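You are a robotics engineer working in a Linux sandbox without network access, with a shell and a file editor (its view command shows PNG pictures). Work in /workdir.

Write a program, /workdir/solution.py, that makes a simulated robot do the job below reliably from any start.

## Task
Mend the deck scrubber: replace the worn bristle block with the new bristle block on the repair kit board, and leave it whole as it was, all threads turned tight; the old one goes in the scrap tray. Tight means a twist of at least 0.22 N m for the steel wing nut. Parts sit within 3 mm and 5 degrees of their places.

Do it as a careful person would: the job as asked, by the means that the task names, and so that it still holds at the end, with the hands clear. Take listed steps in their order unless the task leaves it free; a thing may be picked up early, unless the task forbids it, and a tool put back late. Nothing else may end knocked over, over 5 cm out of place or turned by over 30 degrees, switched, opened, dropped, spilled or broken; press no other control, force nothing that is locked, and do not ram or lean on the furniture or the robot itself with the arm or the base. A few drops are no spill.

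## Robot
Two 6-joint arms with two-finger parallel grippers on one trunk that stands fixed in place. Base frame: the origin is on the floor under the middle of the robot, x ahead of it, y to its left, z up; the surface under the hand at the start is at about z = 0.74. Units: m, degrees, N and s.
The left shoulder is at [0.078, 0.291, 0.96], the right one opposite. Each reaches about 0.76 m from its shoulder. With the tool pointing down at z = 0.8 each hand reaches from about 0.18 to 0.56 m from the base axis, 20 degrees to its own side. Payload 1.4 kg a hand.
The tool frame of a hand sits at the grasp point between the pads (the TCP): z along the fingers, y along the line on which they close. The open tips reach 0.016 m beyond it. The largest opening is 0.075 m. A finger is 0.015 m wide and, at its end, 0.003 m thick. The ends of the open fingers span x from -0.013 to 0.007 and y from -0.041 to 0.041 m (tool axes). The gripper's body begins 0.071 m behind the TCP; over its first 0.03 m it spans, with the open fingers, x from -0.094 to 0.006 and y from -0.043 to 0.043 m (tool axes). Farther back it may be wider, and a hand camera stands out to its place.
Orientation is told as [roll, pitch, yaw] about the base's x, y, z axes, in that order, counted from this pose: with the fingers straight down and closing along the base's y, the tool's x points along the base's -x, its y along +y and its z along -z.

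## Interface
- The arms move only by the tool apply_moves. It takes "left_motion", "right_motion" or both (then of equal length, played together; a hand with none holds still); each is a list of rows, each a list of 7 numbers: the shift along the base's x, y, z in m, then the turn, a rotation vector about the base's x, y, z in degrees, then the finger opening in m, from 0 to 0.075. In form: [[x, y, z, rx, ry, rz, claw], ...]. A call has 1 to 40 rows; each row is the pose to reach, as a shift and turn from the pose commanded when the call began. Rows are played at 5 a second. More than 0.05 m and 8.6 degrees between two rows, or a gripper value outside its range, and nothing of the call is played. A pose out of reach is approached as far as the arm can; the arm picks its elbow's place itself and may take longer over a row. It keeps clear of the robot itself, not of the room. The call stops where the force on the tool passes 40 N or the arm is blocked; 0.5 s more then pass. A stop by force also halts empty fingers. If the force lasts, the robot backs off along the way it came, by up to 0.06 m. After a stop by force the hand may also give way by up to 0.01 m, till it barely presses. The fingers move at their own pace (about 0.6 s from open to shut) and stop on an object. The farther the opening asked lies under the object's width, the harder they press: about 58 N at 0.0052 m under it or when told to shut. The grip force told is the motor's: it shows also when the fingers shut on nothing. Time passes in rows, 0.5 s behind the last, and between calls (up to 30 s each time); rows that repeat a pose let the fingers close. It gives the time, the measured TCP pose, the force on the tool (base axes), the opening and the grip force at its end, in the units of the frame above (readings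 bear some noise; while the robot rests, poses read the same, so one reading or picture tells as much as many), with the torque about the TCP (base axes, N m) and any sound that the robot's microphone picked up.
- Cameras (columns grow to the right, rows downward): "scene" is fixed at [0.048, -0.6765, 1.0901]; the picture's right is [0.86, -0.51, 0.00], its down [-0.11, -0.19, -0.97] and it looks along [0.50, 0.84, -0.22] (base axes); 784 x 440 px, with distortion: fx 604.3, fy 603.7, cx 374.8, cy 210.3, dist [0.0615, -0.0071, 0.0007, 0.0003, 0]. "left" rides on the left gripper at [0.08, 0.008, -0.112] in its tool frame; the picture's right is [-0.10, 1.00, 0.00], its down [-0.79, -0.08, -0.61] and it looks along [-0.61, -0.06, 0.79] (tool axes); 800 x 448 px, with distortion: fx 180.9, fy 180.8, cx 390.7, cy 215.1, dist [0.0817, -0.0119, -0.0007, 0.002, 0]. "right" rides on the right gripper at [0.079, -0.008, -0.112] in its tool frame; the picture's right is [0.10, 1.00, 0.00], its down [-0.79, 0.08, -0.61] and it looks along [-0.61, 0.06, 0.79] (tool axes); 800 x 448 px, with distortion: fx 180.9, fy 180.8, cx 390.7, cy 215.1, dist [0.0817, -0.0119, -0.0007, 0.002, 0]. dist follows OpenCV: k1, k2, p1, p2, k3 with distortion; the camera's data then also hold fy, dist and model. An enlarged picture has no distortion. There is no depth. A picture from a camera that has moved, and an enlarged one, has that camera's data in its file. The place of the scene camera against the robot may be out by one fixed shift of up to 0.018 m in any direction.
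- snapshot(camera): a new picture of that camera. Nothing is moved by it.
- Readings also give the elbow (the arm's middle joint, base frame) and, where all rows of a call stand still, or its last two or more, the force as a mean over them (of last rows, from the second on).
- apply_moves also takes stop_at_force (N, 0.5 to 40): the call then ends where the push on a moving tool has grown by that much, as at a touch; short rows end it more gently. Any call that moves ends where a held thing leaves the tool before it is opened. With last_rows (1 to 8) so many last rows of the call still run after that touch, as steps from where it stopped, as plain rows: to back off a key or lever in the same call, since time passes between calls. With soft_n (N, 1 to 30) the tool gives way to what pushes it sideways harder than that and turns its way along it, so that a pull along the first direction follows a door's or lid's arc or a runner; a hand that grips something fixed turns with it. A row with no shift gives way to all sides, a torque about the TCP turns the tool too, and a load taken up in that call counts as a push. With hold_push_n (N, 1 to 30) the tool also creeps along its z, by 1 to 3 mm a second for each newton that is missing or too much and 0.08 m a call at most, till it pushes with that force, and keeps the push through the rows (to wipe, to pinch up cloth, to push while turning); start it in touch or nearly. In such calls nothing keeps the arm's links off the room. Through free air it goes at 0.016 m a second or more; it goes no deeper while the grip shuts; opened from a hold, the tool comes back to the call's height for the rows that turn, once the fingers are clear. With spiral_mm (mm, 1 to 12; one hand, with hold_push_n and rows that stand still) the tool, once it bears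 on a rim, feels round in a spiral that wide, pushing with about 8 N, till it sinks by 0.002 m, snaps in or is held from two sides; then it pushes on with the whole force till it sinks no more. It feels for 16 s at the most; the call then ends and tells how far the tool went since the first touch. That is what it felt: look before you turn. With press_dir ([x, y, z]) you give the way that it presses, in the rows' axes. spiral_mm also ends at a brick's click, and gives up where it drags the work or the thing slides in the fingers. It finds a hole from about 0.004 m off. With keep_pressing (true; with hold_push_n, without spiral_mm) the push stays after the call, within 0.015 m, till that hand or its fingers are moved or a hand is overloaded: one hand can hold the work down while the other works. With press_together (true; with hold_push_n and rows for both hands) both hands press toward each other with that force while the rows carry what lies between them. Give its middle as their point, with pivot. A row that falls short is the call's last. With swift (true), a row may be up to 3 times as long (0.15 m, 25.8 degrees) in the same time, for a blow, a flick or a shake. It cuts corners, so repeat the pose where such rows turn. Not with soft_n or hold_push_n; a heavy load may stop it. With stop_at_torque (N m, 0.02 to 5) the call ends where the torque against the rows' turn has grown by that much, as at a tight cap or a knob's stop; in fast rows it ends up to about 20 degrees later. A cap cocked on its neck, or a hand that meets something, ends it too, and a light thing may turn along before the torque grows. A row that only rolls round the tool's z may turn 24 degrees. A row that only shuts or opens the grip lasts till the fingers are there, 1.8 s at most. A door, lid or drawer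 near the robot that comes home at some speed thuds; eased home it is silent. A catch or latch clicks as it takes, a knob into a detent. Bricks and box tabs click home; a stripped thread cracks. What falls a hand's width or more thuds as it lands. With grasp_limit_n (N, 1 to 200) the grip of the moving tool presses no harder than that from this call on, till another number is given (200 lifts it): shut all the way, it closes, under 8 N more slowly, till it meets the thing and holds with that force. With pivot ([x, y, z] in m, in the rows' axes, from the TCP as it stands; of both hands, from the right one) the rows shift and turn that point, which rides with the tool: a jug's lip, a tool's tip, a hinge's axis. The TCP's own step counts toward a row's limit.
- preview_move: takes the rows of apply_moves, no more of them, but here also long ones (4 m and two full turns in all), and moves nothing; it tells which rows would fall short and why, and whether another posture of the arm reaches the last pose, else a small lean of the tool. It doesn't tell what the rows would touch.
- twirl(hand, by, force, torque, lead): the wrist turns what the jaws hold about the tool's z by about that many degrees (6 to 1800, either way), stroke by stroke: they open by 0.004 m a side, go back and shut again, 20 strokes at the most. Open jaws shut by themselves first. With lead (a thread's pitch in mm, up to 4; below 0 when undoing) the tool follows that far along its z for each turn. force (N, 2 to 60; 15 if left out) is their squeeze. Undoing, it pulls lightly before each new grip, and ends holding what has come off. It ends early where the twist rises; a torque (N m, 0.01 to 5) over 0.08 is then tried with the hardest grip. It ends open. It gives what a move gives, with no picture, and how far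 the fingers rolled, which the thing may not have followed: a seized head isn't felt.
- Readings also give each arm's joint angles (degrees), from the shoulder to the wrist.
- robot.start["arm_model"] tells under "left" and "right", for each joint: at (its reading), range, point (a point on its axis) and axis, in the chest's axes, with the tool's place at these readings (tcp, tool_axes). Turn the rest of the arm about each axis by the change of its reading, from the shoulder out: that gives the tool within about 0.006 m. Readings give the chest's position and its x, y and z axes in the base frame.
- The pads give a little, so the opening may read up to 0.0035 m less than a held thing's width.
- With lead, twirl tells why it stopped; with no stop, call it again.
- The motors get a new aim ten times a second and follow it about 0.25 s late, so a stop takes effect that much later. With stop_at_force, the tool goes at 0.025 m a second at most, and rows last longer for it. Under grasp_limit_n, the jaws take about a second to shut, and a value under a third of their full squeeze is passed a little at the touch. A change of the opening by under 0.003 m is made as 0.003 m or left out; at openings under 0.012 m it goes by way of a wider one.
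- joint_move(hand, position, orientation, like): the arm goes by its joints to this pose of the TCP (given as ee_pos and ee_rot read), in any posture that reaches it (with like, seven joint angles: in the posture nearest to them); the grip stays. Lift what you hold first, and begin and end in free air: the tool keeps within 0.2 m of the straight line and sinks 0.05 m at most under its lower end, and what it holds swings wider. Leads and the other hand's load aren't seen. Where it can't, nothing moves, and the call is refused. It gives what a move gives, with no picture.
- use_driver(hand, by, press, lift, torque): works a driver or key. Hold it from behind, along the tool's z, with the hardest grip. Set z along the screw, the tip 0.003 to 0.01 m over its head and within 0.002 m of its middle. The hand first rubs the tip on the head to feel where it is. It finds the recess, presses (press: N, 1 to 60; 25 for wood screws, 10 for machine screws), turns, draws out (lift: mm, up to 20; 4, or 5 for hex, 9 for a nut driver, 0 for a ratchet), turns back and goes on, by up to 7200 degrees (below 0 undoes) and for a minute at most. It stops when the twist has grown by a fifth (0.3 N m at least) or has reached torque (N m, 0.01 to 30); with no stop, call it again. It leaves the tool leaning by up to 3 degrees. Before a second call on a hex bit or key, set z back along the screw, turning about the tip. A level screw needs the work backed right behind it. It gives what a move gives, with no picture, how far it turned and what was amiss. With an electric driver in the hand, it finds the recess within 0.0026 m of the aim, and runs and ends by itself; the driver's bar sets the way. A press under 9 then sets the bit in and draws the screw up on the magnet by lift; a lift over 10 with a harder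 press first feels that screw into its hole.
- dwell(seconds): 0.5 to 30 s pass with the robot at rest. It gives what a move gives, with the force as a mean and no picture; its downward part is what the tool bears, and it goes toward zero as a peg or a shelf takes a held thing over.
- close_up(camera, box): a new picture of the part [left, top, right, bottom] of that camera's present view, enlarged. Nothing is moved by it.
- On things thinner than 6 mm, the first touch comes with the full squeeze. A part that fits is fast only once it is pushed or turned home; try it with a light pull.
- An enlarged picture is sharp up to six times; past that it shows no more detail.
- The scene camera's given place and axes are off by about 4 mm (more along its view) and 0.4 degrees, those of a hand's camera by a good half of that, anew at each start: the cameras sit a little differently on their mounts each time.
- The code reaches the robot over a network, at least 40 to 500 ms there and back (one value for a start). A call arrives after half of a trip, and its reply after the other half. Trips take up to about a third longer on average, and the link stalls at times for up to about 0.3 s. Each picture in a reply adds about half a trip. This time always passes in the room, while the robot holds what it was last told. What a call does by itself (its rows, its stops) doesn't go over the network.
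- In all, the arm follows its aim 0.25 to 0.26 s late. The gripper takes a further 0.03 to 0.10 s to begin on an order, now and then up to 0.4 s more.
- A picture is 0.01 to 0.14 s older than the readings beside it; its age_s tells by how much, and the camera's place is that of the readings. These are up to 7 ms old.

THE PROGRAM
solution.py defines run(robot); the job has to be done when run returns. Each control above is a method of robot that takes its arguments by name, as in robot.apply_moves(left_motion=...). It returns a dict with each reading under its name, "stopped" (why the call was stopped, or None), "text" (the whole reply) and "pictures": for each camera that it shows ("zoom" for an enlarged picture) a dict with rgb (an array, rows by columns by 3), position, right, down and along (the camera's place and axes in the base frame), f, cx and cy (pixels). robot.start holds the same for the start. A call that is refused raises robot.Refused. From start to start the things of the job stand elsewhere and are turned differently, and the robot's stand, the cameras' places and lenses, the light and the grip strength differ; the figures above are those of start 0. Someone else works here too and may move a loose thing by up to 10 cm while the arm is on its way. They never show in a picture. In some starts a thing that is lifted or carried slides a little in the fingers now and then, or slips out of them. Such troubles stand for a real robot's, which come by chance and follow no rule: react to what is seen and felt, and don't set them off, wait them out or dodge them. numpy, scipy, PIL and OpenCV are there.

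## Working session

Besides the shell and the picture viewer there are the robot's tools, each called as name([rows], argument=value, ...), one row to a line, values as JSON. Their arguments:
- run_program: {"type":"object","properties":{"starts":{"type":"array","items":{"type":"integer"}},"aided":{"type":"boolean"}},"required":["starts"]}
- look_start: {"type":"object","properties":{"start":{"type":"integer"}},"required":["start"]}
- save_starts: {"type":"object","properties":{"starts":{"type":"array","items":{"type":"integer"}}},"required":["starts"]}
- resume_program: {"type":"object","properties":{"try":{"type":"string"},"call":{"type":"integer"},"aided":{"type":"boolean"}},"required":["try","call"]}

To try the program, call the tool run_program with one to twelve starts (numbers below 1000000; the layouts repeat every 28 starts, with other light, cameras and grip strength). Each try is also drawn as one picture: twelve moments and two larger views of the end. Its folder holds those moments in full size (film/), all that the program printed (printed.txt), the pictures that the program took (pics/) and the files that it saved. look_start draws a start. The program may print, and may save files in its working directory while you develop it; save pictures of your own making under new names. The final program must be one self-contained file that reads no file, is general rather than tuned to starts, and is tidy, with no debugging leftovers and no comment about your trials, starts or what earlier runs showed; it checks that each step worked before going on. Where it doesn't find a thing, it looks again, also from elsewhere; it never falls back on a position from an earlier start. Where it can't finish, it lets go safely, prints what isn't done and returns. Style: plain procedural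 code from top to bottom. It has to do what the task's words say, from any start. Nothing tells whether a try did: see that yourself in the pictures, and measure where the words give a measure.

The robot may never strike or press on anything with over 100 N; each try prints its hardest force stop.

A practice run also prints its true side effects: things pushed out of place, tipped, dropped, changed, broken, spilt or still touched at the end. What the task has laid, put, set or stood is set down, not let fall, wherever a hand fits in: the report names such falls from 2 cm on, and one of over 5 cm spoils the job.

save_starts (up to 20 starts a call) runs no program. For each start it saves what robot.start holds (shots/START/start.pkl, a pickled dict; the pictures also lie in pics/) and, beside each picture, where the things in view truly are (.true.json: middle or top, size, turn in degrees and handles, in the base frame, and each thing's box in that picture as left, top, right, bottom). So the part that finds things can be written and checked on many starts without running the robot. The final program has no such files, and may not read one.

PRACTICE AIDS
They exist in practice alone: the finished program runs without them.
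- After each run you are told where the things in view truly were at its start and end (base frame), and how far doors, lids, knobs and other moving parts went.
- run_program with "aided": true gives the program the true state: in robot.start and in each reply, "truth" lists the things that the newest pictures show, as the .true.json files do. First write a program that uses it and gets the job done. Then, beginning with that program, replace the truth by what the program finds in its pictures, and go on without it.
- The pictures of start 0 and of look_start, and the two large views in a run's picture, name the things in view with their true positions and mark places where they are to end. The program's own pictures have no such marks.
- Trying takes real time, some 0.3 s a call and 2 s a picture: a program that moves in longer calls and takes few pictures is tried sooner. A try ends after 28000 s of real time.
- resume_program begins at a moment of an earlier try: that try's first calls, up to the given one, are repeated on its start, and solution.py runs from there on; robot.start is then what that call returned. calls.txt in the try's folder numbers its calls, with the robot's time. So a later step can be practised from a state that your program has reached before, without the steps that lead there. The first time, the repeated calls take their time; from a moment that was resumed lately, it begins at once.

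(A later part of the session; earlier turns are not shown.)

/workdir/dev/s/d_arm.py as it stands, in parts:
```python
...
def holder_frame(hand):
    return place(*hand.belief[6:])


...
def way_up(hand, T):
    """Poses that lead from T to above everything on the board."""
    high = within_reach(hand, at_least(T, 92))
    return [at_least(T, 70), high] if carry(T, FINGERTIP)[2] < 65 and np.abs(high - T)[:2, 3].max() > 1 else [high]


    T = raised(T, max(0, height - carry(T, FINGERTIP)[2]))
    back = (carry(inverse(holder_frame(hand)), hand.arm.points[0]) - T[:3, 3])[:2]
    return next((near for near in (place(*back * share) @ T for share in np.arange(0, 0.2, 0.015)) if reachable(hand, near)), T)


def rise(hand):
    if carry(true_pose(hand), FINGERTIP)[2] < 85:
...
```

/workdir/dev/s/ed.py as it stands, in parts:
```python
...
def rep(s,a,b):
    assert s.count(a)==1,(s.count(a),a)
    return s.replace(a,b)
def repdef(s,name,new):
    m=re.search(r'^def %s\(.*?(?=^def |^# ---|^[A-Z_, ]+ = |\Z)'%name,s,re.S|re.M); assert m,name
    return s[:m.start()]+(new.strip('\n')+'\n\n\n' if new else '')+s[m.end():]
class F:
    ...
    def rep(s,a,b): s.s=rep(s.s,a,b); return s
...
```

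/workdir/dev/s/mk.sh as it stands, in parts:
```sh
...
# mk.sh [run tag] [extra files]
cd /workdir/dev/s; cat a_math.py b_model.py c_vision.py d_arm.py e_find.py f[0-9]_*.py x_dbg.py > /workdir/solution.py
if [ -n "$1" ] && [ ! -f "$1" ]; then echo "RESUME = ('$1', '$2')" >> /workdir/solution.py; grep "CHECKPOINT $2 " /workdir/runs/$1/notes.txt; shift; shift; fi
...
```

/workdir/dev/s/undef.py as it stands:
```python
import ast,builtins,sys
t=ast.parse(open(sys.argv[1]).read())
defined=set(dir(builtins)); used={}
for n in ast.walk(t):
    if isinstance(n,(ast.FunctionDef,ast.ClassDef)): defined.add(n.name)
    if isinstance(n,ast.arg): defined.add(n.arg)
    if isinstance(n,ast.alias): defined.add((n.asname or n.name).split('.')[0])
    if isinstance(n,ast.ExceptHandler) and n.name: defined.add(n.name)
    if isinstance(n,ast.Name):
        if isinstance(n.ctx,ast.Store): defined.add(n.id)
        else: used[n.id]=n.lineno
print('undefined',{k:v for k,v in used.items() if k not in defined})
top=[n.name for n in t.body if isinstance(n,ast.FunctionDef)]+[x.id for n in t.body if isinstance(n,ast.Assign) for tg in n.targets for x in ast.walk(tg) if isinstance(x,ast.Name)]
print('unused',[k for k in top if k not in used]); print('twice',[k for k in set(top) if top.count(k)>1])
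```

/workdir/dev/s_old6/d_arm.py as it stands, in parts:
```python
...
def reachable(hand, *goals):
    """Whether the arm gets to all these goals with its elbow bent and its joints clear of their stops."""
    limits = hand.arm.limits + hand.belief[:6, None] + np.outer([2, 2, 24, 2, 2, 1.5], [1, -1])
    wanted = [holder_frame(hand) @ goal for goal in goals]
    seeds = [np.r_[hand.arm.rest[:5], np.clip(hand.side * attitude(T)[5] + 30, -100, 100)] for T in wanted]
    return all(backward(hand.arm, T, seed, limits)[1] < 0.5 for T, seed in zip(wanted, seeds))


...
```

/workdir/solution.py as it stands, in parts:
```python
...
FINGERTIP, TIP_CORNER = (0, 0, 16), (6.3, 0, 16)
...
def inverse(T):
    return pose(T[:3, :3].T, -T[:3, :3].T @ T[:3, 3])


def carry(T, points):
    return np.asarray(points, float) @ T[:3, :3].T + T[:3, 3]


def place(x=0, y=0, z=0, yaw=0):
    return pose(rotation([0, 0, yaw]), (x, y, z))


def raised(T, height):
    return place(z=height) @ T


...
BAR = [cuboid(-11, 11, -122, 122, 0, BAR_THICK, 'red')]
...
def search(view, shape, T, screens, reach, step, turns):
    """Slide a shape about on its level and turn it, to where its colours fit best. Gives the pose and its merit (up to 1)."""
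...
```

```bash
cd /workdir/dev/s; cat f1_nut.py f2_bar.py
```

```text
# ---------------------------------------------------------------- the wing nut
# Its angle is that of the wing which points to the blocks, and grows as it is undone.

PITCH, NUT_FREE, NUT_HEIGHT, WING, HUB = 1.25, 35.5, 45, 2.8, 15.4
THREAD, WING_TORQUE, HUB_TORQUE = 2200, 0.75, {1: 1.5, -1: 1.15}
ON_STUD_SPREAD, NUT_GRIP = (1.5, 1.5, 2, 0.1, 0.1, 10), tool((0, -14, 12), -90, 10)


def wing_grip(job, angle):
    """The near wing between the fingertips; the hand can go right round the stud like this."""
    return place(*job.nut_middle, yaw=angle) @ tool((-14, 0, 12), 0, job.nut_lean)


def hub_grip(job, angle):
    """The hub between the fingertips, so that they drive the wings like a fork."""
    return place(*job.nut_middle, yaw=angle) @ tool((-2, 0, 2), 0, 40, at=TIP_CORNER)


def choose_nut_hand(job):
    for job.nut_lean in (7, 10, 13, 16):
        for hand in job.hands:
            if ease(hand, *[raised(wing_grip(job, angle), 12) for angle in (-98, -45, 0, 45, 78)]) > 30:
                return hand
    raise Trouble('the wing nut is out of reach')


def wind_to(job, angle):
    """Note that the nut has turned to this angle."""
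    job.turned += angle - job.nut_angle
    job.nut_middle[2] = np.clip(job.nut_middle[2] + (angle - job.nut_angle) * PITCH / 360, NUT_SEAT, NUT_FREE)
    job.nut_angle = angle
    job.parts['wing nut'].pose = place(z=job.nut_middle[2], yaw=angle + 90)


def see_wings(job, hand):
    """Look at the nut on the stud. Tells by how much its angle differs from what was thought."""
    wind_to(job, job.nut_angle)
    nut, view = job.parts['wing nut'], look(hand)
    T = see(hand, view, nut, [nut.pose @ place(yaw=turn) for turn in range(0, 180, 12)], ON_STUD_SPREAD, (6, 4, 3, 2))[0]
    T, score = see(hand, view, nut, around(T, 1.5) + [T @ place(yaw=-7), T @ place(yaw=7)], ON_STUD_SPREAD, (4, 3, 2, 2))
    if score < 0.35 or np.linalg.norm(T[:2, 3]) > 5:
        raise lose(nut, 'does not show on the stud')
    change = wrap(heading(T) - heading(nut.pose), 180)
    job.nut_middle += (T[:3, 3] - (0, 0, 1) - job.nut_middle) * (0.7, 0.7, 0.25)
    wind_to(job, job.nut_angle + change)
    return change


def hand_angle(T):
    return wrap(heading(T) + 180)


def resistance(hand, sense):
    return -sense * hand.job.reply[hand.name + '_moment'][2]


def grip_nut(job, sense):
    """Grip the nut for a stroke: by a wing, or if that has just stalled and there is room for it, by the hub."""
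    hand = job.nut_hand

    def choice():
        job.nut_angle = wrap(job.nut_angle + 8 + 10 * sense, 180) - 8 - 10 * sense
        return hub_grip if job.effort == 'stalled' and -63 < sense * job.nut_angle < 42 else wing_grip

    for _ in range(6):
        grip = choice()
        hand.claw = 22 if grip is hub_grip else 13
        travel(hand, raised(grip(job, min(job.nut_angle, 83)), 24))
        change = see_wings(job, hand)
        if abs(change) < 10 and choice() is grip and grasp(hand, grip(job, min(job.nut_angle, 83)), HUB if grip is hub_grip else WING):
            hand.width = opening(hand)
            return grip
    raise Trouble('the fingers do not get hold of the wing nut')


def wind(job, grip, end, limit):
    """Turn the hand about the stud to `end`. Tells whether the nut withstood the torque `limit`, or pried the fingers apart."""
    hand = job.nut_hand
    sense, wary = np.sign(end - hand_angle(hand.goal)), 0
    trail = []  # DBG
    while sense * (end - hand_angle(hand.goal)) > 1:
        angle = hand_angle(hand.goal)
        if wary <= 0 and abs(resistance(hand, sense)) < 0.3 * limit and abs(end - angle) > 20:
            rows = np.linspace(angle, end, int(abs(end - angle) / (6 if grip is wing_grip else 3)) + 2)[1:]
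            wary = 3 * move(hand, *[grip(job, row) for row in rows], stop_at_torque=0.33 * limit)
        elif move(hand, grip(job, angle + np.clip(end - angle, -2.5, 2.5))):
            return True
        else:
            wary -= 1
        trail.append('%.0f:%.0f/%.2f/%.1f%s' % (hand_angle(hand.goal), hand_angle(true_pose(hand)), resistance(hand, sense), opening(hand), job.reply.get('sound') or ''))  # DBG
        pried = grip is wing_grip and opening(hand) > hand.width + 1.1
        if resistance(hand, sense) > (0.25 if pried else limit):
            note('stroke STALL', grip.__name__, 'from', job.nut_angle, 'turned', job.turned, 'level', job.nut_middle, 't', job.reply['time'], ' '.join(trail))  # DBG
            return True
    note('stroke', grip.__name__, 'from', job.nut_angle, 'turned', job.turned, 'level', job.nut_middle, 't', job.reply['time'], ' '.join(trail))  # DBG
    return False


def holds_fast(job):
    """A tight nut withstands the way back too, unlike one that has caught on a block. It is then turned tight again."""
    hand = job.nut_hand
    angle, reached = hand_angle(hand.goal), resistance(hand, -1)
    return wind(job, wing_grip, angle + 27, max(0.7 * reached, 0.35)) and wind(job, wing_grip, angle - 10, WING_TORQUE)


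def stroke(job, sense):
    """Grip the nut, turn it on and let go. Tells whether it is tight.

    Near their seat the wings may catch on the corners of the blocks, and then need the stronger grip."""
    hand = job.nut_hand
    grip, tight = grip_nut(job, sense), False
    if grip is wing_grip:
        stalled = wind(job, grip, 90 * sense - 8, WING_TORQUE)
        tight = sense < 0 and stalled and job.effort and job.nut_angle - hand_angle(hand.goal) < 30 and holds_fast(job)
        job.effort = 'stalled' if stalled else None
    else:
        wind(job, grip, sense * min(sense * job.nut_angle + 65, 69), HUB_TORQUE[sense])
        job.effort = 'forced'
    reached = hand_angle(true_pose(hand))
    wind_to(job, reached if grip is wing_grip else reached - sense * min(20, abs(reached - job.nut_angle)))
    hand.goal = grip(job, reached)
    release(hand, 22 if grip is hub_grip else 13, 24)
    return tight


def unscrew(job):
    """Turn the nut until its thread has run out and its wings stand along the bar."""
    fly(job.nut_hand, raised(wing_grip(job, -90), 50))
    see_wings(job, job.nut_hand)
    progress = []
    while job.turned < THREAD + 70 or abs(wrap(job.nut_angle - 85, 180)) > 12:
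        progress.append(job.turned)
        if len(progress) > 30 or len(progress) > 5 and progress[-1] < progress[-6] + 20:
            raise Trouble('the wing nut does not come loose')
        stroke(job, 1)
    job.turned -= 200


def tighten(job):
    """Turn the nut down until it is tight. If it binds high up on the stud it sits askew, and is turned back first."""
    fly(job.nut_hand, raised(wing_grip(job, 80), 50))
    see_wings(job, job.nut_hand)
    for _ in range(25):
        if job.effort and job.nut_middle[2] > NUT_SEAT + 4:
            job.effort = None
            stroke(job, 1)
        elif stroke(job, -1):
            note('TIGHT angle', job.nut_angle, 'turned', job.turned, 'level', job.nut_middle)  # DBG
            return
    raise Trouble('the wing nut does not get tight')


def on_stud(nut):
    return np.linalg.norm(nut.pose[:2, 3]) < 3 and nut.pose[2, 3] < STUD_TOP - 0.9


def find_nut(job):
    nut = job.parts['wing nut']
    if nut.lost:
        find(job.nut_hand, nut, by_edges, *[place(z=job.nut_middle[2], yaw=turn) for turn in range(0, 180, 15)])


def nut_spot(job):
    """A place for the nut that is out of the way of the bar and the blocks."""
    return place(-25, 60, PLATE_TOP) if job.slot < 0 else place(-68, 170, 0)


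def pick_nut(job):
    """Take the nut by its far wing, which leaves it in the camera's sight, and lift it higher than the stud."""
    hand, nut = job.nut_hand, job.parts['wing nut']
    hand.claw = 13
    for height in (50, 24, 24, 24):
        nut.pose = place(*nut.pose[:3, 3], wrap(heading(nut.pose) - 75, 180) + 75)
        fly(hand, raised(nut.pose @ NUT_GRIP, height))
        guesses = [guess @ place(yaw=turn) for guess in around(nut.pose, 3) for turn in (-12, 0, 12)]
        T, score = see(hand, look(hand), nut, guesses, (4, 4, 0.3, 0.1, 0.1, 10))
        if score < 0.4:
            raise lose(nut, 'is not where it was')
        nut.pose = level(T, nut.pose[2, 3])
        if height < 50 and grasp(hand, nut.pose @ NUT_GRIP, WING):
            take(hand, nut, NUT_GRIP, TIP_VIEW, (3, 3, 3, 3, 3, 3))
            lift(hand, NUT_HEIGHT)
            hand.put_away = lay_nut_aside
            return
    raise Trouble('the fingers do not get hold of the wing nut')


def lay_nut_aside(job):
    hand, nut = job.nut_hand, job.parts['wing nut']
    lift(hand, NUT_HEIGHT)
    haul(hand, place(-25, nut.pose[1, 3], NUT_HEIGHT), level(nut_spot(job), 34))
    set_down(hand, nut_spot(job), 13)


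def take_nut_off(job):
    nut = job.parts['wing nut']
    find_nut(job)
    if on_stud(nut):
        unscrew(job)
        checkpoint(job, 'unscrew')  # DBG
    if np.linalg.norm(nut.pose[:3, 3] - nut_spot(job)[:3, 3]) > 10:
        pick_nut(job)
        lay_nut_aside(job)


def set_nut_on_stud(job):
    hand, nut = job.nut_hand, job.parts['wing nut']
    over = place(z=STUD_TOP + 4)
    pick_nut(job)
    haul(hand, place(-25, 0, NUT_HEIGHT), place(z=NUT_HEIGHT))
    for _ in range(4):
        check_grip(hand)
        for _ in range(3):
            settle(hand, holding(hand, over), 0.4)
            look(hand)
            see_load(hand)
            if np.linalg.norm(nut.pose[:2, 3]) < 0.7:
                break
        move(hand, holding(hand, place(z=NUT_FREE - 2)), step=1.5)
        look(hand)
        see_load(hand)
        if on_stud(nut):
            return release(hand, 13, 24)
        lift(hand, NUT_HEIGHT)
    raise Trouble('the wing nut does not go onto the stud')


def put_nut_back(job):
    find_nut(job)
    if not on_stud(job.parts['wing nut']):
        set_nut_on_stud(job)
        checkpoint(job, 'nut_on')  # DBG
    tighten(job)


# ---------------------------------------------------------------- the clamp bar
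# In its place the blocks leave room for the fingers only at its ends, and it is too heavy to be carried by one end.
# So its left end is raised over the stud and swung out about the right pin; there it can be taken by its middle.
# A stance is the bar's swing and pitch about that pin, and the lean of the fingers against the bar, which pivots between them.

BAR_MIDDLE, BAR_WIDTH, BAR_HEIGHT, BAR_SPREAD = tool((0, 0, 3.5), -90, 15), 21.5, 41, (5, 5, 5, 4, 8, 4)
END_PINCH, PAD = (0, 118, 7), (0.5, 0, 13.5)
SWING, OVER_STUD, RESTING, SLANTED, UPRIGHT = 20, 13, -3.5, 38, 20


def swung(swing, pitch):
    return place(0, -PIN_Y, BAR_SEAT, swing) @ pose(rotation([pitch, 0, 0])) @ place(0, PIN_Y)


def end_grip(lean):
    return tool(END_PINCH, -90, lean, at=PAD)


def stance_of(bar):
    along = bar.pose[:3, 1]
    swing = np.degrees(np.arctan2(-along[0], along[1]))
    return np.array([swing, np.degrees(np.arcsin(along[2])), SLANTED if swing < 12 else UPRIGHT])


def unrolled(bar):
    swing, pitch, _ = stance_of(bar)
    return place(*bar.pose[:3, 3], swing) @ pose(rotation([pitch, 0, 0]))


def on_pin(bar):
    x, y, z = carry(bar.pose, (0, -PIN_Y, 0))
    return np.hypot(x, y + PIN_Y) < 6 and z < 29.5


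def in_place(bar):
    return np.abs(carry(bar.pose, [(0, -PIN_Y, 0), (0, PIN_Y, 0)]) - [(0, -PIN_Y, BAR_SEAT), (0, PIN_Y, BAR_SEAT)]).max() < 6


def note_bar(bar, T):
    bar.pose, bar.lost = T @ place(yaw=180 * (T[1, 1] < 0)), False
    bar.fixed = in_place(bar)
    if bar.fixed:
        bar.pose = swung(0, 0)


def see_bar(job, height=70):
    hand, bar = job.left, job.parts['clamp bar']
    bar.fixed = False
    fly(hand, within_reach(hand, raised(unrolled(bar) @ BAR_MIDDLE, height)))
    T, score = see(hand, look(hand), bar, around(bar.pose, 5), BAR_SPREAD, (14, 8, 5, 3, 2))
    if score < 0.55:
        raise lose(bar, 'is not where it was')
    note_bar(bar, T)


def find_bar(job):
    bar = job.parts['clamp bar']
    if bar.lost:
        find(job.left, bar, by_colour, swung(0, 0))
        note_bar(bar, bar.pose)


            T = search(view, BAR, place(x, y, height), hiding, 150, 6, range(-90, 90, 6))[0]
            T = search(view, BAR, T, hiding, 12, 2, range(-6, 7, 2))[0]
            guesses += [T @ pose(rotation([pitch, 0, 0])) for pitch in (-8, 0, 8)]
        T, score = see(hand, view, bar, guesses, (10, 10, 15, 8, 10, 5), (14, 8, 5, 3, 2))
        if score > 0.5:
            return note_bar(bar, T)
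    raise Trouble('the clamp bar is nowhere to be seen')


def take_bar_end(job):
    """Take the bar's end so lightly that its other end stays down. Gives the stance in which it was taken."""
    hand, bar = job.left, job.parts['clamp bar']
    stance = stance_of(bar)
    goal, hand.claw = raised(unrolled(bar) @ end_grip(stance[2]), 0 if bar.fixed else -1 - 11 * abs(bar.pose[2, 0])), 33
    for height in (60, 24, 24, 24):
        fly(hand, raised(goal, height))
        look(hand)
        if height < 60 and grasp(hand, goal, BAR_WIDTH + 1, 22):
            show(hand, 'bar end %s' % untwist(bar.pose))  # DBG
            take(hand, bar, end_grip(stance[2]), WORK_VIEW, BAR_SPREAD)
            return stance
    raise Trouble('the fingers do not get hold of the clamp bar')


def guide_bar(job, first, last, step):
    """Lead the held end of the bar about the right pin, from one stance to another."""
    hand = job.left
    slide = np.linalg.norm(carry(true_pose(hand), PAD) - (0, -PIN_Y, BAR_SEAT)) - END_PINCH[1] - PIN_Y
    stances = np.linspace(first, last, 2 if first is last else 5)[1:]
    hand.held = inverse(end_grip(last[2]))
    stopped = move(hand, *[swung(swing, pitch) @ place(y=np.clip(slide, -3, 2)) @ end_grip(lean) for swing, pitch, lean in stances], step=step, turn=3)
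    show(hand, 'guide %s %.1f' % (np.array(last), slide))  # DBG
    if stopped or np.linalg.norm(shortfall(hand)[:2]) > 10:
        raise Trouble('the clamp bar does not swing freely')


def hold_bar_at(job, stance):
    look(job.left)
    for _ in range(2):
        guide_bar(job, stance, stance, 4)
        correct(job.left, 0.45)


def swing_bar(job, swing):
    """Raise the bar's left end higher than the stud and swing it to this angle. Gives the stance it then has."""
    stance = take_bar_end(job)
    high, there = (stance[0], OVER_STUD, SLANTED), (swing, OVER_STUD, SLANTED)
    guide_bar(job, stance, high, 4)
    hold_bar_at(job, high)
    for first, last in zip(np.linspace(high, there, 4), np.linspace(high, there, 4)[1:]):
        guide_bar(job, first, last, 8)
    return there


def swing_bar_out(job):
    hand = job.left
    guide_bar(job, swing_bar(job, SWING), (SWING, RESTING + 1, UPRIGHT), 5)
    hand.trim[2] = 0
    lower(hand)
    release(hand, 35, 30)
    job.parts['clamp bar'].pose = swung(SWING, RESTING) @ pose(rotation([0, -9, 0]))


def swing_bar_in(job):
    hand, bar = job.left, job.parts['clamp bar']
    high, half, low = swing_bar(job, 0), (0, 6, SLANTED), (0, -0.8, SLANTED)
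    for _ in range(3):
        for above, below in ((high, half), (half, low)):
            hold_bar_at(job, above)
            guide_bar(job, above, below, 3)
        if bar.pose[2, 3] < BAR_SEAT + 6:
            bar.pose = swung(0, 0)
            return release(hand, 30, 50)
        guide_bar(job, low, high, 4)
    raise Trouble('the clamp bar does not go down over the stud')


def pick_bar(job):
    """Take the bar by its middle and lift it higher than the pins."""
    hand, bar = job.left, job.parts['clamp bar']
    for hand.claw in (35, 29, 29):
        see_bar(job, 24)
        if grasp(hand, unrolled(bar) @ BAR_MIDDLE, BAR_WIDTH):
            take(hand, bar, BAR_MIDDLE, LOW_VIEW, BAR_SPREAD, lay_bar_aside)
            see_load(hand)
            return lift(hand, BAR_HEIGHT)
    raise Trouble('the fingers do not get hold of the clamp bar')


def lay_bar_aside(job):
    hand, spot = job.left, place(-77, 0, 0)
    if hand.load.pose[2, 3] < BAR_HEIGHT - 3:
        lift(hand, BAR_HEIGHT)
    haul(hand, level(spot, BAR_HEIGHT))
    set_down(hand, spot, 35)


def hang_bar_on_pin(job):
    hand, bar = job.left, job.parts['clamp bar']
    over = swung(SWING, 0)
    pick_bar(job)
    haul(hand, level(over, BAR_HEIGHT))
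    for _ in range(4):
        check_grip(hand)
        for _ in range(4):
            settle(hand, holding(hand, level(over, 38)))
            look(hand)
            see_load(hand)
            miss = carry(bar.pose, (0, -PIN_Y, 0)) - (0, -PIN_Y, 38)
            note('   hole', miss)  # DBG
            if np.linalg.norm(miss * (1, 1, 0.25)) < 1.3:
                break
        move(hand, holding(hand, raised(over, 3)), step=2)
        look(hand)
        see_load(hand)
        if on_pin(bar):
            move(hand, holding(hand, swung(SWING, RESTING)), step=3)
            release(hand, 35, 40)
            bar.pose = swung(SWING, RESTING) @ pose(rotation([0, -9, 0]))
            return
        lift(hand, BAR_HEIGHT)
    raise Trouble('the clamp bar does not go onto its pin')


def take_bar_off(job):
    bar = job.parts['clamp bar']
    find_bar(job)
    if not bar.fixed:
        see_bar(job)
    if on_pin(bar) and stance_of(bar)[0] < SWING - 3:
        swing_bar_out(job)
        see_bar(job)
    if carry(bar.pose, (0, -PIN_Y, 0))[0] > -55 or bar.pose[2, 3] > 5:
        pick_bar(job)
        lay_bar_aside(job)


def put_bar_back(job):
    bar = job.parts['clamp bar']
    find_bar(job)
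    see_bar(job)
    if not on_pin(bar):
        hang_bar_on_pin(job)
        see_bar(job)
    if on_pin(bar) and not in_place(bar):
        swing_bar_in(job)
        see_bar(job)
    if not in_place(bar):
        raise Trouble('the clamp bar is not in its place')
```

```bash
cd /workdir/dev/s; cat f3_blocks.py f9_run.py x_dbg.py
```

```text
# ---------------------------------------------------------------- the bristle blocks

LEANS = (20, 25, 30, 35, 40, 45)
BLOCK_WIDTH, BLOCK_LENGTH, BLOCK_SPREAD, HELD_SPREAD = 32.2, 58.6, (5, 5, 6, 1, 1, 8), (4, 3, 4, 3, 5, 3)
MOUTH_X, CLEAR_X, WORN_HEIGHT, NEW_HEIGHT, STAND = -31, -54, 45, 27, place(-38, -205)


def block_grip(yaw, lean):
    return tool((9, 0, 15.5), yaw, lean)


def in_slot(job, x, z=0):
    return place(x, job.slot, PLATE_TOP + z)


def entered(job, block):
    """Whether a block lies in the slot or at its mouth."""
    x, y, z = block.pose[:3, 3]
    return x > MOUTH_X - 6 and abs(y - job.slot) < 8 and z < PLATE_TOP + 9 and abs(heading(block.pose)) < 15


def slot_ease(job, hand, lean):
    return ease(hand, *[in_slot(job, x, z) @ block_grip(0, lean) for x, z in ((SEATED_X + 10, 0), (SEATED_X, 45), (CLEAR_X, 35))])


def easiest(options):
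    """The first of the options at which the arm is at ease, or else the best of them."""
    option = max(options, key=lambda option: min(options[option], 42))
    if options[option] < 25:
        raise Trouble('a block is out of reach')
    return option


def take_block_in_slot(job, hand, block):
    grip, hand.claw = block_grip(0, easiest({lean: slot_ease(job, hand, lean) for lean in LEANS})), 41
    for height in (48, 24, 24, 24):
        fly(hand, raised(block.pose @ grip, height))
        view = look(hand)
        if not block.fixed:
            block.pose = see(hand, view, block, around(block.pose, 3), (6, 2, 1, 1, 1, 3))[0]
        if height < 48 and grasp(hand, block.pose @ grip, BLOCK_WIDTH, 18):
            take(hand, block, grip, WORK_VIEW, HELD_SPREAD)
            hand.held = inverse(true_pose(hand)) @ block.pose
            return
    raise Trouble('the fingers do not get hold of the %s' % block.name)


def slide(job, hand, x, z):
    """Slide the held block along its slot, and ease off if it jams."""
    before = hand.goal
    stopped = move(hand, holding(hand, in_slot(job, x, z)), step=4)
    show(hand, 'slide %d' % x)  # DBG
    if stopped or abs(shortfall(hand)[0]) > 13:
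        move(hand, before)
        raise Trouble('the %s jams in the slot' % hand.load.name)


def draw_out(job, hand):
    """Draw the held block out of the slot and clear of the holder."""
    block = hand.load
    for x, z in ((14, 0.5), (-6, 2), (MOUTH_X, 4)):
        if x < block.pose[0, 3]:
            slide(job, hand, x, z)
            correct(hand, 0.4)
    jaws(hand, 0)
    for _ in range(4):
        look(hand)
        see_load(hand)
        if block.pose[0, 3] < -24:
            return move(hand, holding(hand, in_slot(job, CLEAR_X, 12)))
        correct(hand, 0.4)
        slide(job, hand, MOUTH_X, 2)
    raise Trouble('the %s does not slide out' % block.name)


def claw_for(yaw):
    return 72 if yaw % 180 else 48


def comfort(job, hand, block, T, yaw, lean):
    """The arm's ease at a grip on a block that lies at T; 0 if the open hand or its camera would come too near to anything."""
    goal = T @ block_grip(yaw, lean)
    fingers = np.vstack([body.points for body in finger_shape(claw_for(yaw))])
    body = [(x, y, z) for x in (-94, -40, 6) for y in (-43, 0, 43) for z in (-71, -100)]
    camera = [(x, y, z) for x in (40, 70, 98) for y in (-28, 0, 28) for z in (-95, -130)]
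    points = carry(goal, np.vstack([fingers, body, camera]))
    gaps = [(carry(inverse(other.pose), points) @ body.planes[:, :3].T + body.planes[:, 3]).max(1).min()
            for other in job.parts.values() if other is not block and not other.lost for body in other.shape]
    return ease(hand, goal, raised(goal, 52)) if min(*gaps, points[:, 2].min() - TABLE_TOP) > 3 else 0


def block_grips(job, hand, block):
    return {(yaw, lean): comfort(job, hand, block, block.pose, yaw, lean) for lean in LEANS for yaw in (0, 180, 90, -90)}


def find_block(job, hand, block):
    if block.lost:
        find(hand, block, by_colour, *[in_slot(job, x) for x in range(MOUTH_X, 38, 6)])


def still_there(hand, block):
    """Look at a block from close by. Tells whether it lies about where it was thought to."""
    view = picture(hand, WORK_VIEW)
    T, merit = nearby(hand, view, block, block.pose)
    T, score = see(hand, view, block, around(T, 2.5), BLOCK_SPREAD, (8, 5, 3, 2))
    note('   merit', merit)  # DBG
    if merit < 0.2 or score < 0.35:
        raise lose(block, 'is not where it was')
    shift, block.pose = np.linalg.norm(difference(block.pose, T)), T
    return shift < 20


def pick_block(job, hand, block, plan, put_away):
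    """Take a block that lies free, by the grip that `plan` chooses."""
    for _ in range(3):
        yaw, lean = plan(job)
        note('plan', yaw, lean, heading(job.stand), job.regrip)  # DBG
        grip, hand.claw = block_grip(yaw, lean), claw_for(yaw)
        fly(hand, within_reach(hand, raised(block.pose @ grip, 80)))
        if not still_there(hand, block):
            continue
        travel(hand, raised(block.pose @ grip, 52))
        if not still_there(hand, block):
            continue
        correct(hand, 0.8)
        move(hand, raised(block.pose @ grip, 28), step=8)
        if grasp(hand, block.pose @ grip, BLOCK_LENGTH if yaw % 180 else BLOCK_WIDTH):
            take(hand, block, grip, WORK_VIEW, HELD_SPREAD, put_away)
            return see_load(hand)
    raise Trouble('the fingers do not get hold of the %s' % block.name)


def find_tray(job):
    hand, tray = job.left, job.parts['scrap tray']
    for view, there in views_of(hand, tray):
        T = place(*there[:3, 3])
        for reach, step, turns in ((150, 10, range(-90, 90, 15)), (12, 2, range(-12, 13, 3))):
            T, merit = search(view, TRAY, T, screens(hand, view, tray), reach, step, turns)
        note('tray', untwist(T), merit)  # DBG
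        record(hand, view, 'tray', {tray.name: T}, merit)  # DBG
        if merit > 0.5:
            tray.pose, tray.lost = place(*T[:3, 3], wrap(heading(T), 180)), False
            return
    raise Trouble('the scrap tray is nowhere to be seen')


def in_tray(job, block):
    corners = carry(inverse(job.parts['scrap tray'].pose) @ block.pose, block.shape[0].points)
    return (np.abs(corners) < (78, 63, 20)).all()


def lay_in_tray(job):
    hand, worn = job.left, job.left.load
    along_hand = place(yaw=-hand_angle(hand.grip))
    spot = raised(job.parts['scrap tray'].pose, TRAY_FLOOR) @ along_hand
    lift(hand, WORN_HEIGHT, worn.pose[1, 3] < 80)
    if worn.pose[1, 3] < 150:
        haul(hand, place(CLEAR_X, 165, WORN_HEIGHT) @ along_hand)
    haul(hand, level(spot, WORN_HEIGHT - 3))
    set_down(hand, spot, min(75, hand.width + 14))


def scrap_worn_block(job):
    hand, worn = job.left, job.parts['worn block']
    find_tray(job)
    find_block(job, hand, worn)
    if entered(job, worn):
        take_block_in_slot(job, hand, worn)
        draw_out(job, hand)
        hand.put_away = lay_in_tray
        lay_in_tray(job)
    elif not in_tray(job, worn):
        pick_block(job, hand, worn, lambda job: easiest(block_grips(job, hand, worn)), lay_in_tray)
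        lay_in_tray(job)


def plan_new_block(job):
    """A grip on the new block that serves for the slot; or else one by which it can be stood, better turned, beside the holder."""
    hand, block = job.right, job.parts['new block']
    grips = block_grips(job, hand, block)
    direct = {(0, lean): min(grips[0, lean], slot_ease(job, hand, lean)) for lean in LEANS}
    for bend in (34, 26):
        job.stand, job.regrip = STAND, max(direct.values()) < bend
        if not job.regrip:
            return easiest(direct)
        for turn in sorted(range(-150, 151, 15), key=abs):
            job.stand = STAND @ place(yaw=turn)
            for grip in grips:
                if grips[grip] > bend and comfort(job, hand, block, job.stand, *grip) > bend:
                    return grip
    raise Trouble('the new block is out of reach')


def stand_new_block(job):
    """Stand the new block on the board beside the holder."""
    hand, block = job.right, job.parts['new block']
    if entered(job, block):
        draw_out(job, hand)
    if block.pose[1, 3] > -150 and block.pose[0, 3] < -35:
        haul(hand, place(CLEAR_X, -180, NEW_HEIGHT))
    haul(hand, level(job.stand, NEW_HEIGHT))
    set_down(hand, job.stand, min(75, hand.width + 14))


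def bring_to_slot(job):
    hand, block = job.right, job.parts['new block']
    for y, box in ((min(block.pose[1, 3], -185), None), (-150, WIDE_VIEW), (job.slot, WORK_VIEW)):
        haul(hand, place(CLEAR_X, y, NEW_HEIGHT))
        check_grip(hand)
        if box:
            look(hand, box)
    for x, z in ((CLEAR_X + 10, 8), (MOUTH_X, 5)):
        settle(hand, holding(hand, in_slot(job, x, z)), 0.8)
        look(hand)
        see_load(hand)
        check_grip(hand)
    move(hand, holding(hand, in_slot(job, MOUTH_X, -1)), step=2)
    jaws(hand, 0, 15)


def push_home(job):
    hand, block = job.right, job.parts['new block']
    for x in (-20, -10, 0, 15, 30):
        if x > block.pose[0, 3]:
            slide(job, hand, x, -1)
    move(hand, holding(hand, in_slot(job, SEATED_X + 10, -1)), step=4)
    show(hand, 'home')  # DBG
    look(hand)
    see_load(hand)
    hand.goal = true_pose(hand)
    release(hand, 41, 48)
    T, score = see(hand, look(hand), block, around(block.pose, 2), (4, 1, 1, 1, 1, 1))
    if score < 0.35 or np.abs(T[:3, 3] - in_slot(job, SEATED_X)[:3, 3] - (0.5, 0, 0)).max() > 2:
        raise Trouble('the new block is not home')
    block.pose, block.fixed, block.lost = in_slot(job, SEATED_X), True, False


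def fit_new_block(job):
    hand, block = job.right, job.parts['new block']
    find_block(job, hand, block)
    if entered(job, block):
        take_block_in_slot(job, hand, block)
        return push_home(job)
    for _ in range(4):
        pick_block(job, hand, block, plan_new_block, stand_new_block)
        lift(hand, max(NEW_HEIGHT, block.pose[2, 3] + 8), False)
        if not job.regrip:
            bring_to_slot(job)
            return push_home(job)
        stand_new_block(job)
    raise Trouble('the new block cannot be turned to face the slot')


# ---------------------------------------------------------------- the job

def get_ready(job):
    """Find the scrubber with both hands, and the slot with the worn block."""
    new_part(job, 'board', BOARD, place())
    new_part(job, 'holder', HOLDER, place(), True)
    new_part(job, 'clamp bar', BAR, place(z=BAR_SEAT), True)
    new_part(job, 'wing nut', NUT, place(z=NUT_SEAT))
    new_part(job, 'scrap tray', TRAY, place(20, 220)).lost = True
    new_part(job, 'new block', NEW_BLOCK, place(20, -220)).lost = True
    for slot in SLOTS:
        new_part(job, slot, NEW_BLOCK, place(SEATED_X, slot, PLATE_TOP), True)
    shares = np.zeros(len(SLOTS))
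    for hand in job.hands:
        park(hand)
    for hand in job.hands:
        jaws(hand, 75)
        calibrate(hand)
        view = find_holder(hand)
        shares += [brass(view, slot) for slot in SLOTS]
        park(hand)
    note('brass', shares)  # DBG
    job.slot = SLOTS[shares.argmin()]
    new_part(job, 'worn block', WORN_BLOCK, job.parts.pop(job.slot).pose, True)
    job.nut_hand = choose_nut_hand(job)
    note('nut hand', job.nut_hand.name, job.nut_lean)  # DBG


def attempt(job, step, hand):
    """Do a step with this hand while the other keeps away. After a mishap, the step starts over from what is then seen."""
    for tries_left in range(6, -1, -1):
        try:
            for other in job.hands:
                if other is not hand:
                    park(other)
            if hand.lost:
                find_holder(hand)
            return step(job)
        except Trouble as trouble:
            note('TROUBLE', trouble, job.reply['time'])  # DBG
            checkpoint(job, 'trouble%d' % CALLS[0])  # DBG
            let_go(hand)
            if not tries_left:
                raise


def run(robot):
    job = SimpleNamespace(robot=robot, reply=robot.start, parts={}, stand=STAND, regrip=False,
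                          nut_middle=np.array([0, 0, NUT_SEAT]), nut_angle=-90, turned=0, effort=None)
    job = resumed(robot) or job  # DBG
    if 'left' not in vars(job):  # DBG
     job.left, job.right = job.hands = new_hand(job, 'left', 1), new_hand(job, 'right', -1)
     job.robot = Counting(robot); job.next = 0  # DBG
    try:
        if 'nut_hand' not in vars(job):  # DBG
         get_ready(job)
        steps = [(take_nut_off, job.nut_hand), (take_bar_off, job.left), (scrap_worn_block, job.left),
                 (fit_new_block, job.right), (put_bar_back, job.left), (put_nut_back, job.nut_hand)]
        for step, hand in steps[job.next:]:
            note('=====', step.__name__, job.reply['time'])  # DBG
            attempt(job, step, hand)
            job.next += 1; checkpoint(job, step.__name__)  # DBG
        for hand in job.hands:
            park(hand)
    except Trouble as trouble:
        note('GIVEN UP', trouble)  # DBG
        print('Not done:', trouble)
    finally:
        dump()  # DBG


import pickle
np.set_printoptions(precision=2, suppress=True, linewidth=170)
LOG = []; RAW = []; CALLS = [0]; RESUME = None
NOTES = open('notes.txt', 'w') if 'glob' not in dir() else None
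def note(*a):
    print(*[(round(float(v), 2) if isinstance(v, (float, np.floating)) else v) for v in a], file=NOTES, flush=True)
def record(hand, view, tag='', over={}, score=None):
    job = hand.job
    if 'png' not in view: view['png'] = cv2.imencode('.jpg', view['rgb'], [cv2.IMWRITE_JPEG_QUALITY, 97, cv2.IMWRITE_JPEG_SAMPLING_FACTOR, cv2.IMWRITE_JPEG_SAMPLING_FACTOR_444])[1]
    parts = {k: (over.get(k, true_pose(hand) @ hand.held if p is hand.load else p.pose).copy(), p.fixed) for k, p in job.parts.items()}
    LOG.append(dict(tag=tag, hand=hand.name, png=view['png'], view={k: view[k] for k in ('f', 'cx', 'cy', 'frame', 'position', 'right', 'down', 'along') if k in view}, mount=hand.mount, w=opening(hand),
                    score=view.get('score', 0) if score is None else score, parts=parts, t=job.reply['time'], load=hand.load and hand.load.name, call=CALLS[0]))
    print('      #%d c%d t%.0f' % (len(LOG) - 1, CALLS[0], job.reply['time']), file=NOTES, flush=True)
def raw(hand):
    r = hand.job.reply
    RAW.append(dict(hand=hand.name, call=CALLS[0], cmd=hand.command.copy(), r={k: v for k, v in r.items() if k not in ('pictures', 'truth')}))
    if r.get('sound') or r['stopped'] and 'torque' not in r['stopped']: note('EVENT', CALLS[0], r['time'], r.get('sound'), r['stopped'])
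def dump():
    pickle.dump(RAW, open('raw.pkl', 'wb')); pickle.dump(LOG, open('log.pkl', 'wb'))
def scene_shot(job, P, w, tag):
    if not hasattr(job, 'sc'): job.sc = {k: v for k, v in job.robot.snapshot(camera='scene')['pictures']['scene'].items() if k != 'rgb'}
    c = carry(inverse(camera_pose(job.sc)) @ holder_frame(job.left), P); u, v = project(job.sc, c); k = job.sc['f'] * w / c[2] / 2
    r = job.robot.close_up(camera='scene', box=[int(x) for x in (max(0, u - k), max(0, v - k * .56), min(784, u + k), min(440, v + k * .56))])
    job.n = getattr(job, 'n', 0) + 1
    cv2.imwrite(f's{job.n:03d}_{tag}.png', r['pictures']['zoom']['rgb'][..., ::-1]); return r
def show(hand, tag=''):
    r = hand.job.reply; n = hand.name; R = holder_frame(hand)[:3, :3]
    note(tag, 't', r['time'], 'tip', carry(true_pose(hand), FINGERTIP), 'yaw', wrap(heading(true_pose(hand)) + 180), 'lag', R.T @ difference(read_pose(hand), hand.command)[:3], 'F', R.T @ r[n + '_ft_force'], 'w', opening(hand), r[n + '_finger_force'], r['stopped'] or '', r.get('sound') or '')
class Counting:
    def __init__(self, robot): self.r = robot; self.Refused = robot.Refused; self.start = robot.start
    def __getattr__(self, name):
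        def call(**k):
            CALLS[0] += 1
            return getattr(self.r, name)(**k)
        return call
def checkpoint(job, tag):
    robot, reply = job.robot, job.reply; job.robot = None; job.reply = {k: v for k, v in reply.items() if k != 'pictures'}
    funs = [getattr(h, 'put_away', None) for h in job.hands]
    for h, fn in zip(job.hands, funs): h.put_away = fn and fn.__name__
    pickle.dump((job, CALLS[0]), open(f'cp_{tag}.pkl', 'wb')); job.robot, job.reply = robot, reply
    for h, fn in zip(job.hands, funs): h.put_away = fn
    note('CHECKPOINT', tag, 'call', CALLS[0], 't', reply['time'])
def resumed(robot):
    if not RESUME: return None
    job, CALLS[0] = pickle.load(open(f'/workdir/runs/{RESUME[0]}/cp_{RESUME[1]}.pkl', 'rb')); job.robot = Counting(robot)
    for h in job.hands: h.put_away = getattr(h, 'put_away', None) and globals()[h.put_away]
    note('restored', job.reply['time'], robot.start['time']); return job
def tru(job, name, cam='scene'):
    r = job.robot.snapshot(camera=cam)
    return [(carry(inverse(holder_frame(job.left)), np.array(t['centre']) * 1000), t['yaw'], t.get('tilt')) for t in r['truth'] if t['name'] == name]
```

```bash
cd /workdir/dev/s; sed -i 's/\^\[A-Z_, \]+ = /^[A-Z][A-Z_, ]* = /' ed.py; cat > /tmp/e4.py <<'EOF'
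exec(open('/workdir/dev/s/ed.py').read())
with F('d_arm.py') as f:
    f.rep('''    T = raised(T, max(0, height - carry(T, FINGERTIP)[2]))
    back = (carry(inverse(holder_frame(hand)), hand.arm.points[0]) - T[:3, 3])[:2]
    return next((near for near in (place(*back * share) @ T for share in np.arange(0, 0.2, 0.015)) if reachable(hand, near)), T)


''','')
with F('f2_bar.py') as f:
    i=f.s.index("            T = search(view, BAR, place(x, y, height)"); j=f.s.index("def take_bar_end")
    f.s=f.s[:i]+f.s[j:]
EOF
python3 /tmp/e4.py; ./mk.sh; python3 undef.py /workdir/solution.py; cat pre.py; cat t9.py t10.py t11.py; ls /workdir/runs | tail -15
```

```text
undefined {}
unused ['scene_shot', 'tru']
twice []
import glob, sys, time, json
for f in ['a_math.py','b_model.py','c_vision.py','d_arm.py','e_find.py']+sorted(glob.glob('/workdir/dev/s/f[0-9]_*.py'))+['x_dbg.py']:
    exec(open(f if f[0]=='/' else '/workdir/dev/s/'+f).read())
def load(run): return pickle.load(open(glob.glob(f'/workdir/runs/{run}/log.pkl')[0],'rb'))
def view_of(e):
    v=dict(e['view']); v['rgb']=cv2.imdecode(e['png'],1); return v
def shape_of(k): return {'holder':HOLDER,'board':BOARD,'clamp bar':BAR,'wing nut':NUT,'worn block':WORN_BLOCK,'scrap tray':TRAY}.get(k,NEW_BLOCK)
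def scene_of(e,frame=None,without=None):
    frame=e['view']['frame'] if frame is None else frame
    return [(shape_of(k),frame@p[0]) for k,p in e['parts'].items() if k!=without]+[(finger_shape(e['w'],1.5),e['mount'])]
def draw(view, scene, scale=1):
    im = cv2.resize(view['rgb'][..., ::-1], None, fx=scale, fy=scale, interpolation=cv2.INTER_CUBIC)
    for i, (shape, T) in enumerate(scene):
        if shape is TRAY: shape=[solid(b.points) for b in shape]
        if not any(b.edges for b in shape): continue
        P, _ = outline(view, shape, T, scene[:i] + scene[i + 1:], gap=3)
        col = [(0, 255, 0), (255, 255, 0), (255, 0, 255), (0, 255, 255)][i % 4]
        for u, v in (project(view, carry(T, P)) + 0.5) * scale - 0.5:
            im[int(round(v)):int(round(v)) + scale, int(round(u)):int(round(u)) + scale] = col
    return im
def sheet(ims,cols,out='/tmp/m.png',width=None):
    ims=list(ims); width=width or ims[0].shape[1]; h=int(ims[0].shape[0]*width/ims[0].shape[1])
    ims=[cv2.resize(i,(width,h),interpolation=cv2.INTER_AREA) for i in ims]
    while len(ims)%cols: ims.append(np.zeros_like(ims[0]))
    cv2.imwrite(out,np.vstack([np.hstack(ims[i:i+cols]) for i in range(0,len(ims),cols)]))
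def label(im,t):
    im=np.ascontiguousarray(im); cv2.putText(im,str(t),(3,16),0,0.55,(0,0,0),3); cv2.putText(im,str(t),(3,16),0,0.55,(0,255,255),1); return im
exec(open('/workdir/dev/s/pre.py').read())
import pickle
def joints(hand, goal):
    T=holder_frame(hand)@goal
    seed=np.r_[hand.arm.rest[:5], np.clip(hand.side*attitude(T)[5]+30,-100,100)]
    q,m=backward(hand.arm,T,seed,hand.arm.limits+[-20,20]); return q-hand.belief[:6],m
for run in ('037_start21','037_start12','037_start24','037_start4'):
    job,_=pickle.load(open(f'/workdir/runs/{run}/cp_take_nut_off.pkl','rb'))
    print(run, job.right.belief[6:], job.left.belief[6:], job.nut_hand.name, job.nut_lean)
    for hand in job.hands:
        for lean in LEANS:
            print('  slot',hand.name,lean,[ '%.0f/%.0f'%tuple(joints(hand,in_slot(job,x,z)@block_grip(0,lean))[0][2:4]) for x,z in ((44,0),(36,60),(CLEAR_X,0),(CLEAR_X,55))])
    job.nut_middle=np.array([0,0,30.])
    h=job.nut_hand
    for a in (-98,-76,-45,0,45,65,76,83):
        print('  nut',a,'wing',joints(h,wing_grip(job,a))[0].round(),joints(h,raised(wing_grip(job,a),24))[0][2:4].round(),'hub',joints(h,hub_grip(job,a))[0].round(),joints(h,raised(hub_grip(job,a),24))[0][2:4].round())
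exec(open('/workdir/dev/s/pre.py').read())
import re,os
for d in sorted(glob.glob('/workdir/runs/03[467]_*')):
    s=int(d.split('start')[1]); 
    if not os.path.exists(d+'/notes.txt'): continue
    N=open(d+'/notes.txt').read()
    tr={}
    for f in glob.glob(f'/workdir/shots/{s}/pics/*.true.json'):
        J=json.load(open(f)); J=J if isinstance(J,list) else J.get('things',J)
        for t in J: tr[t['name']]=t
    if s==1 and '034' in d: print({k:{a:b for a,b in v.items() if a in('centre','yaw','middle','top')} for k,v in tr.items()})
    m=re.search(r'see new block \[([^\]]*)\]',N); t=re.search(r'\ntray \[([^\]]*)\]',N)
    nut=[v for k,v in tr.items() if 'nut' in k][0]; nb=[v for k,v in tr.items() if 'new' in k]; ty=[v for k,v in tr.items() if 'tray' in k]
    yaw=45 if nut['centre'][1]<0.03 else 0
    H=inverse(place(nut['centre'][0]*1000,nut['centre'][1]*1000,749,yaw))
    print(d[-11:], 'new', nb and carry(H,np.array(nb[0]['centre'])*1000)[:2].round(), m and m.group(1).split()[:2], 'tray', ty and carry(H,np.array(ty[0]['centre'])*1000)[:2].round(), t and t.group(1).split()[:2])
exec(open('/workdir/dev/s/pre.py').read())
ims=[]
for d in sorted(glob.glob('/workdir/runs/037_*')):
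    log=pickle.load(open(d+'/log.pkl','rb'))
    es=[e for e in log if e['tag']=='tray'][:2]
    for e in es:
        v=view_of(e); t=tint(v,'orange'); g=tint(v,'grey')
        ims.append(label(np.hstack([v['rgb'][...,::-1],np.uint8(np.dstack([g,g*0.8+t*0.2,t]).clip(0,1)*255)]),d[-7:]))
sheet(ims,2,width=800)
036_start20
036_start3
036_start6
037_start12
037_start14
037_start15
037_start17
037_start19
037_start20
037_start21
037_start24
037_start3
037_start4
037_start5
037_start6
```

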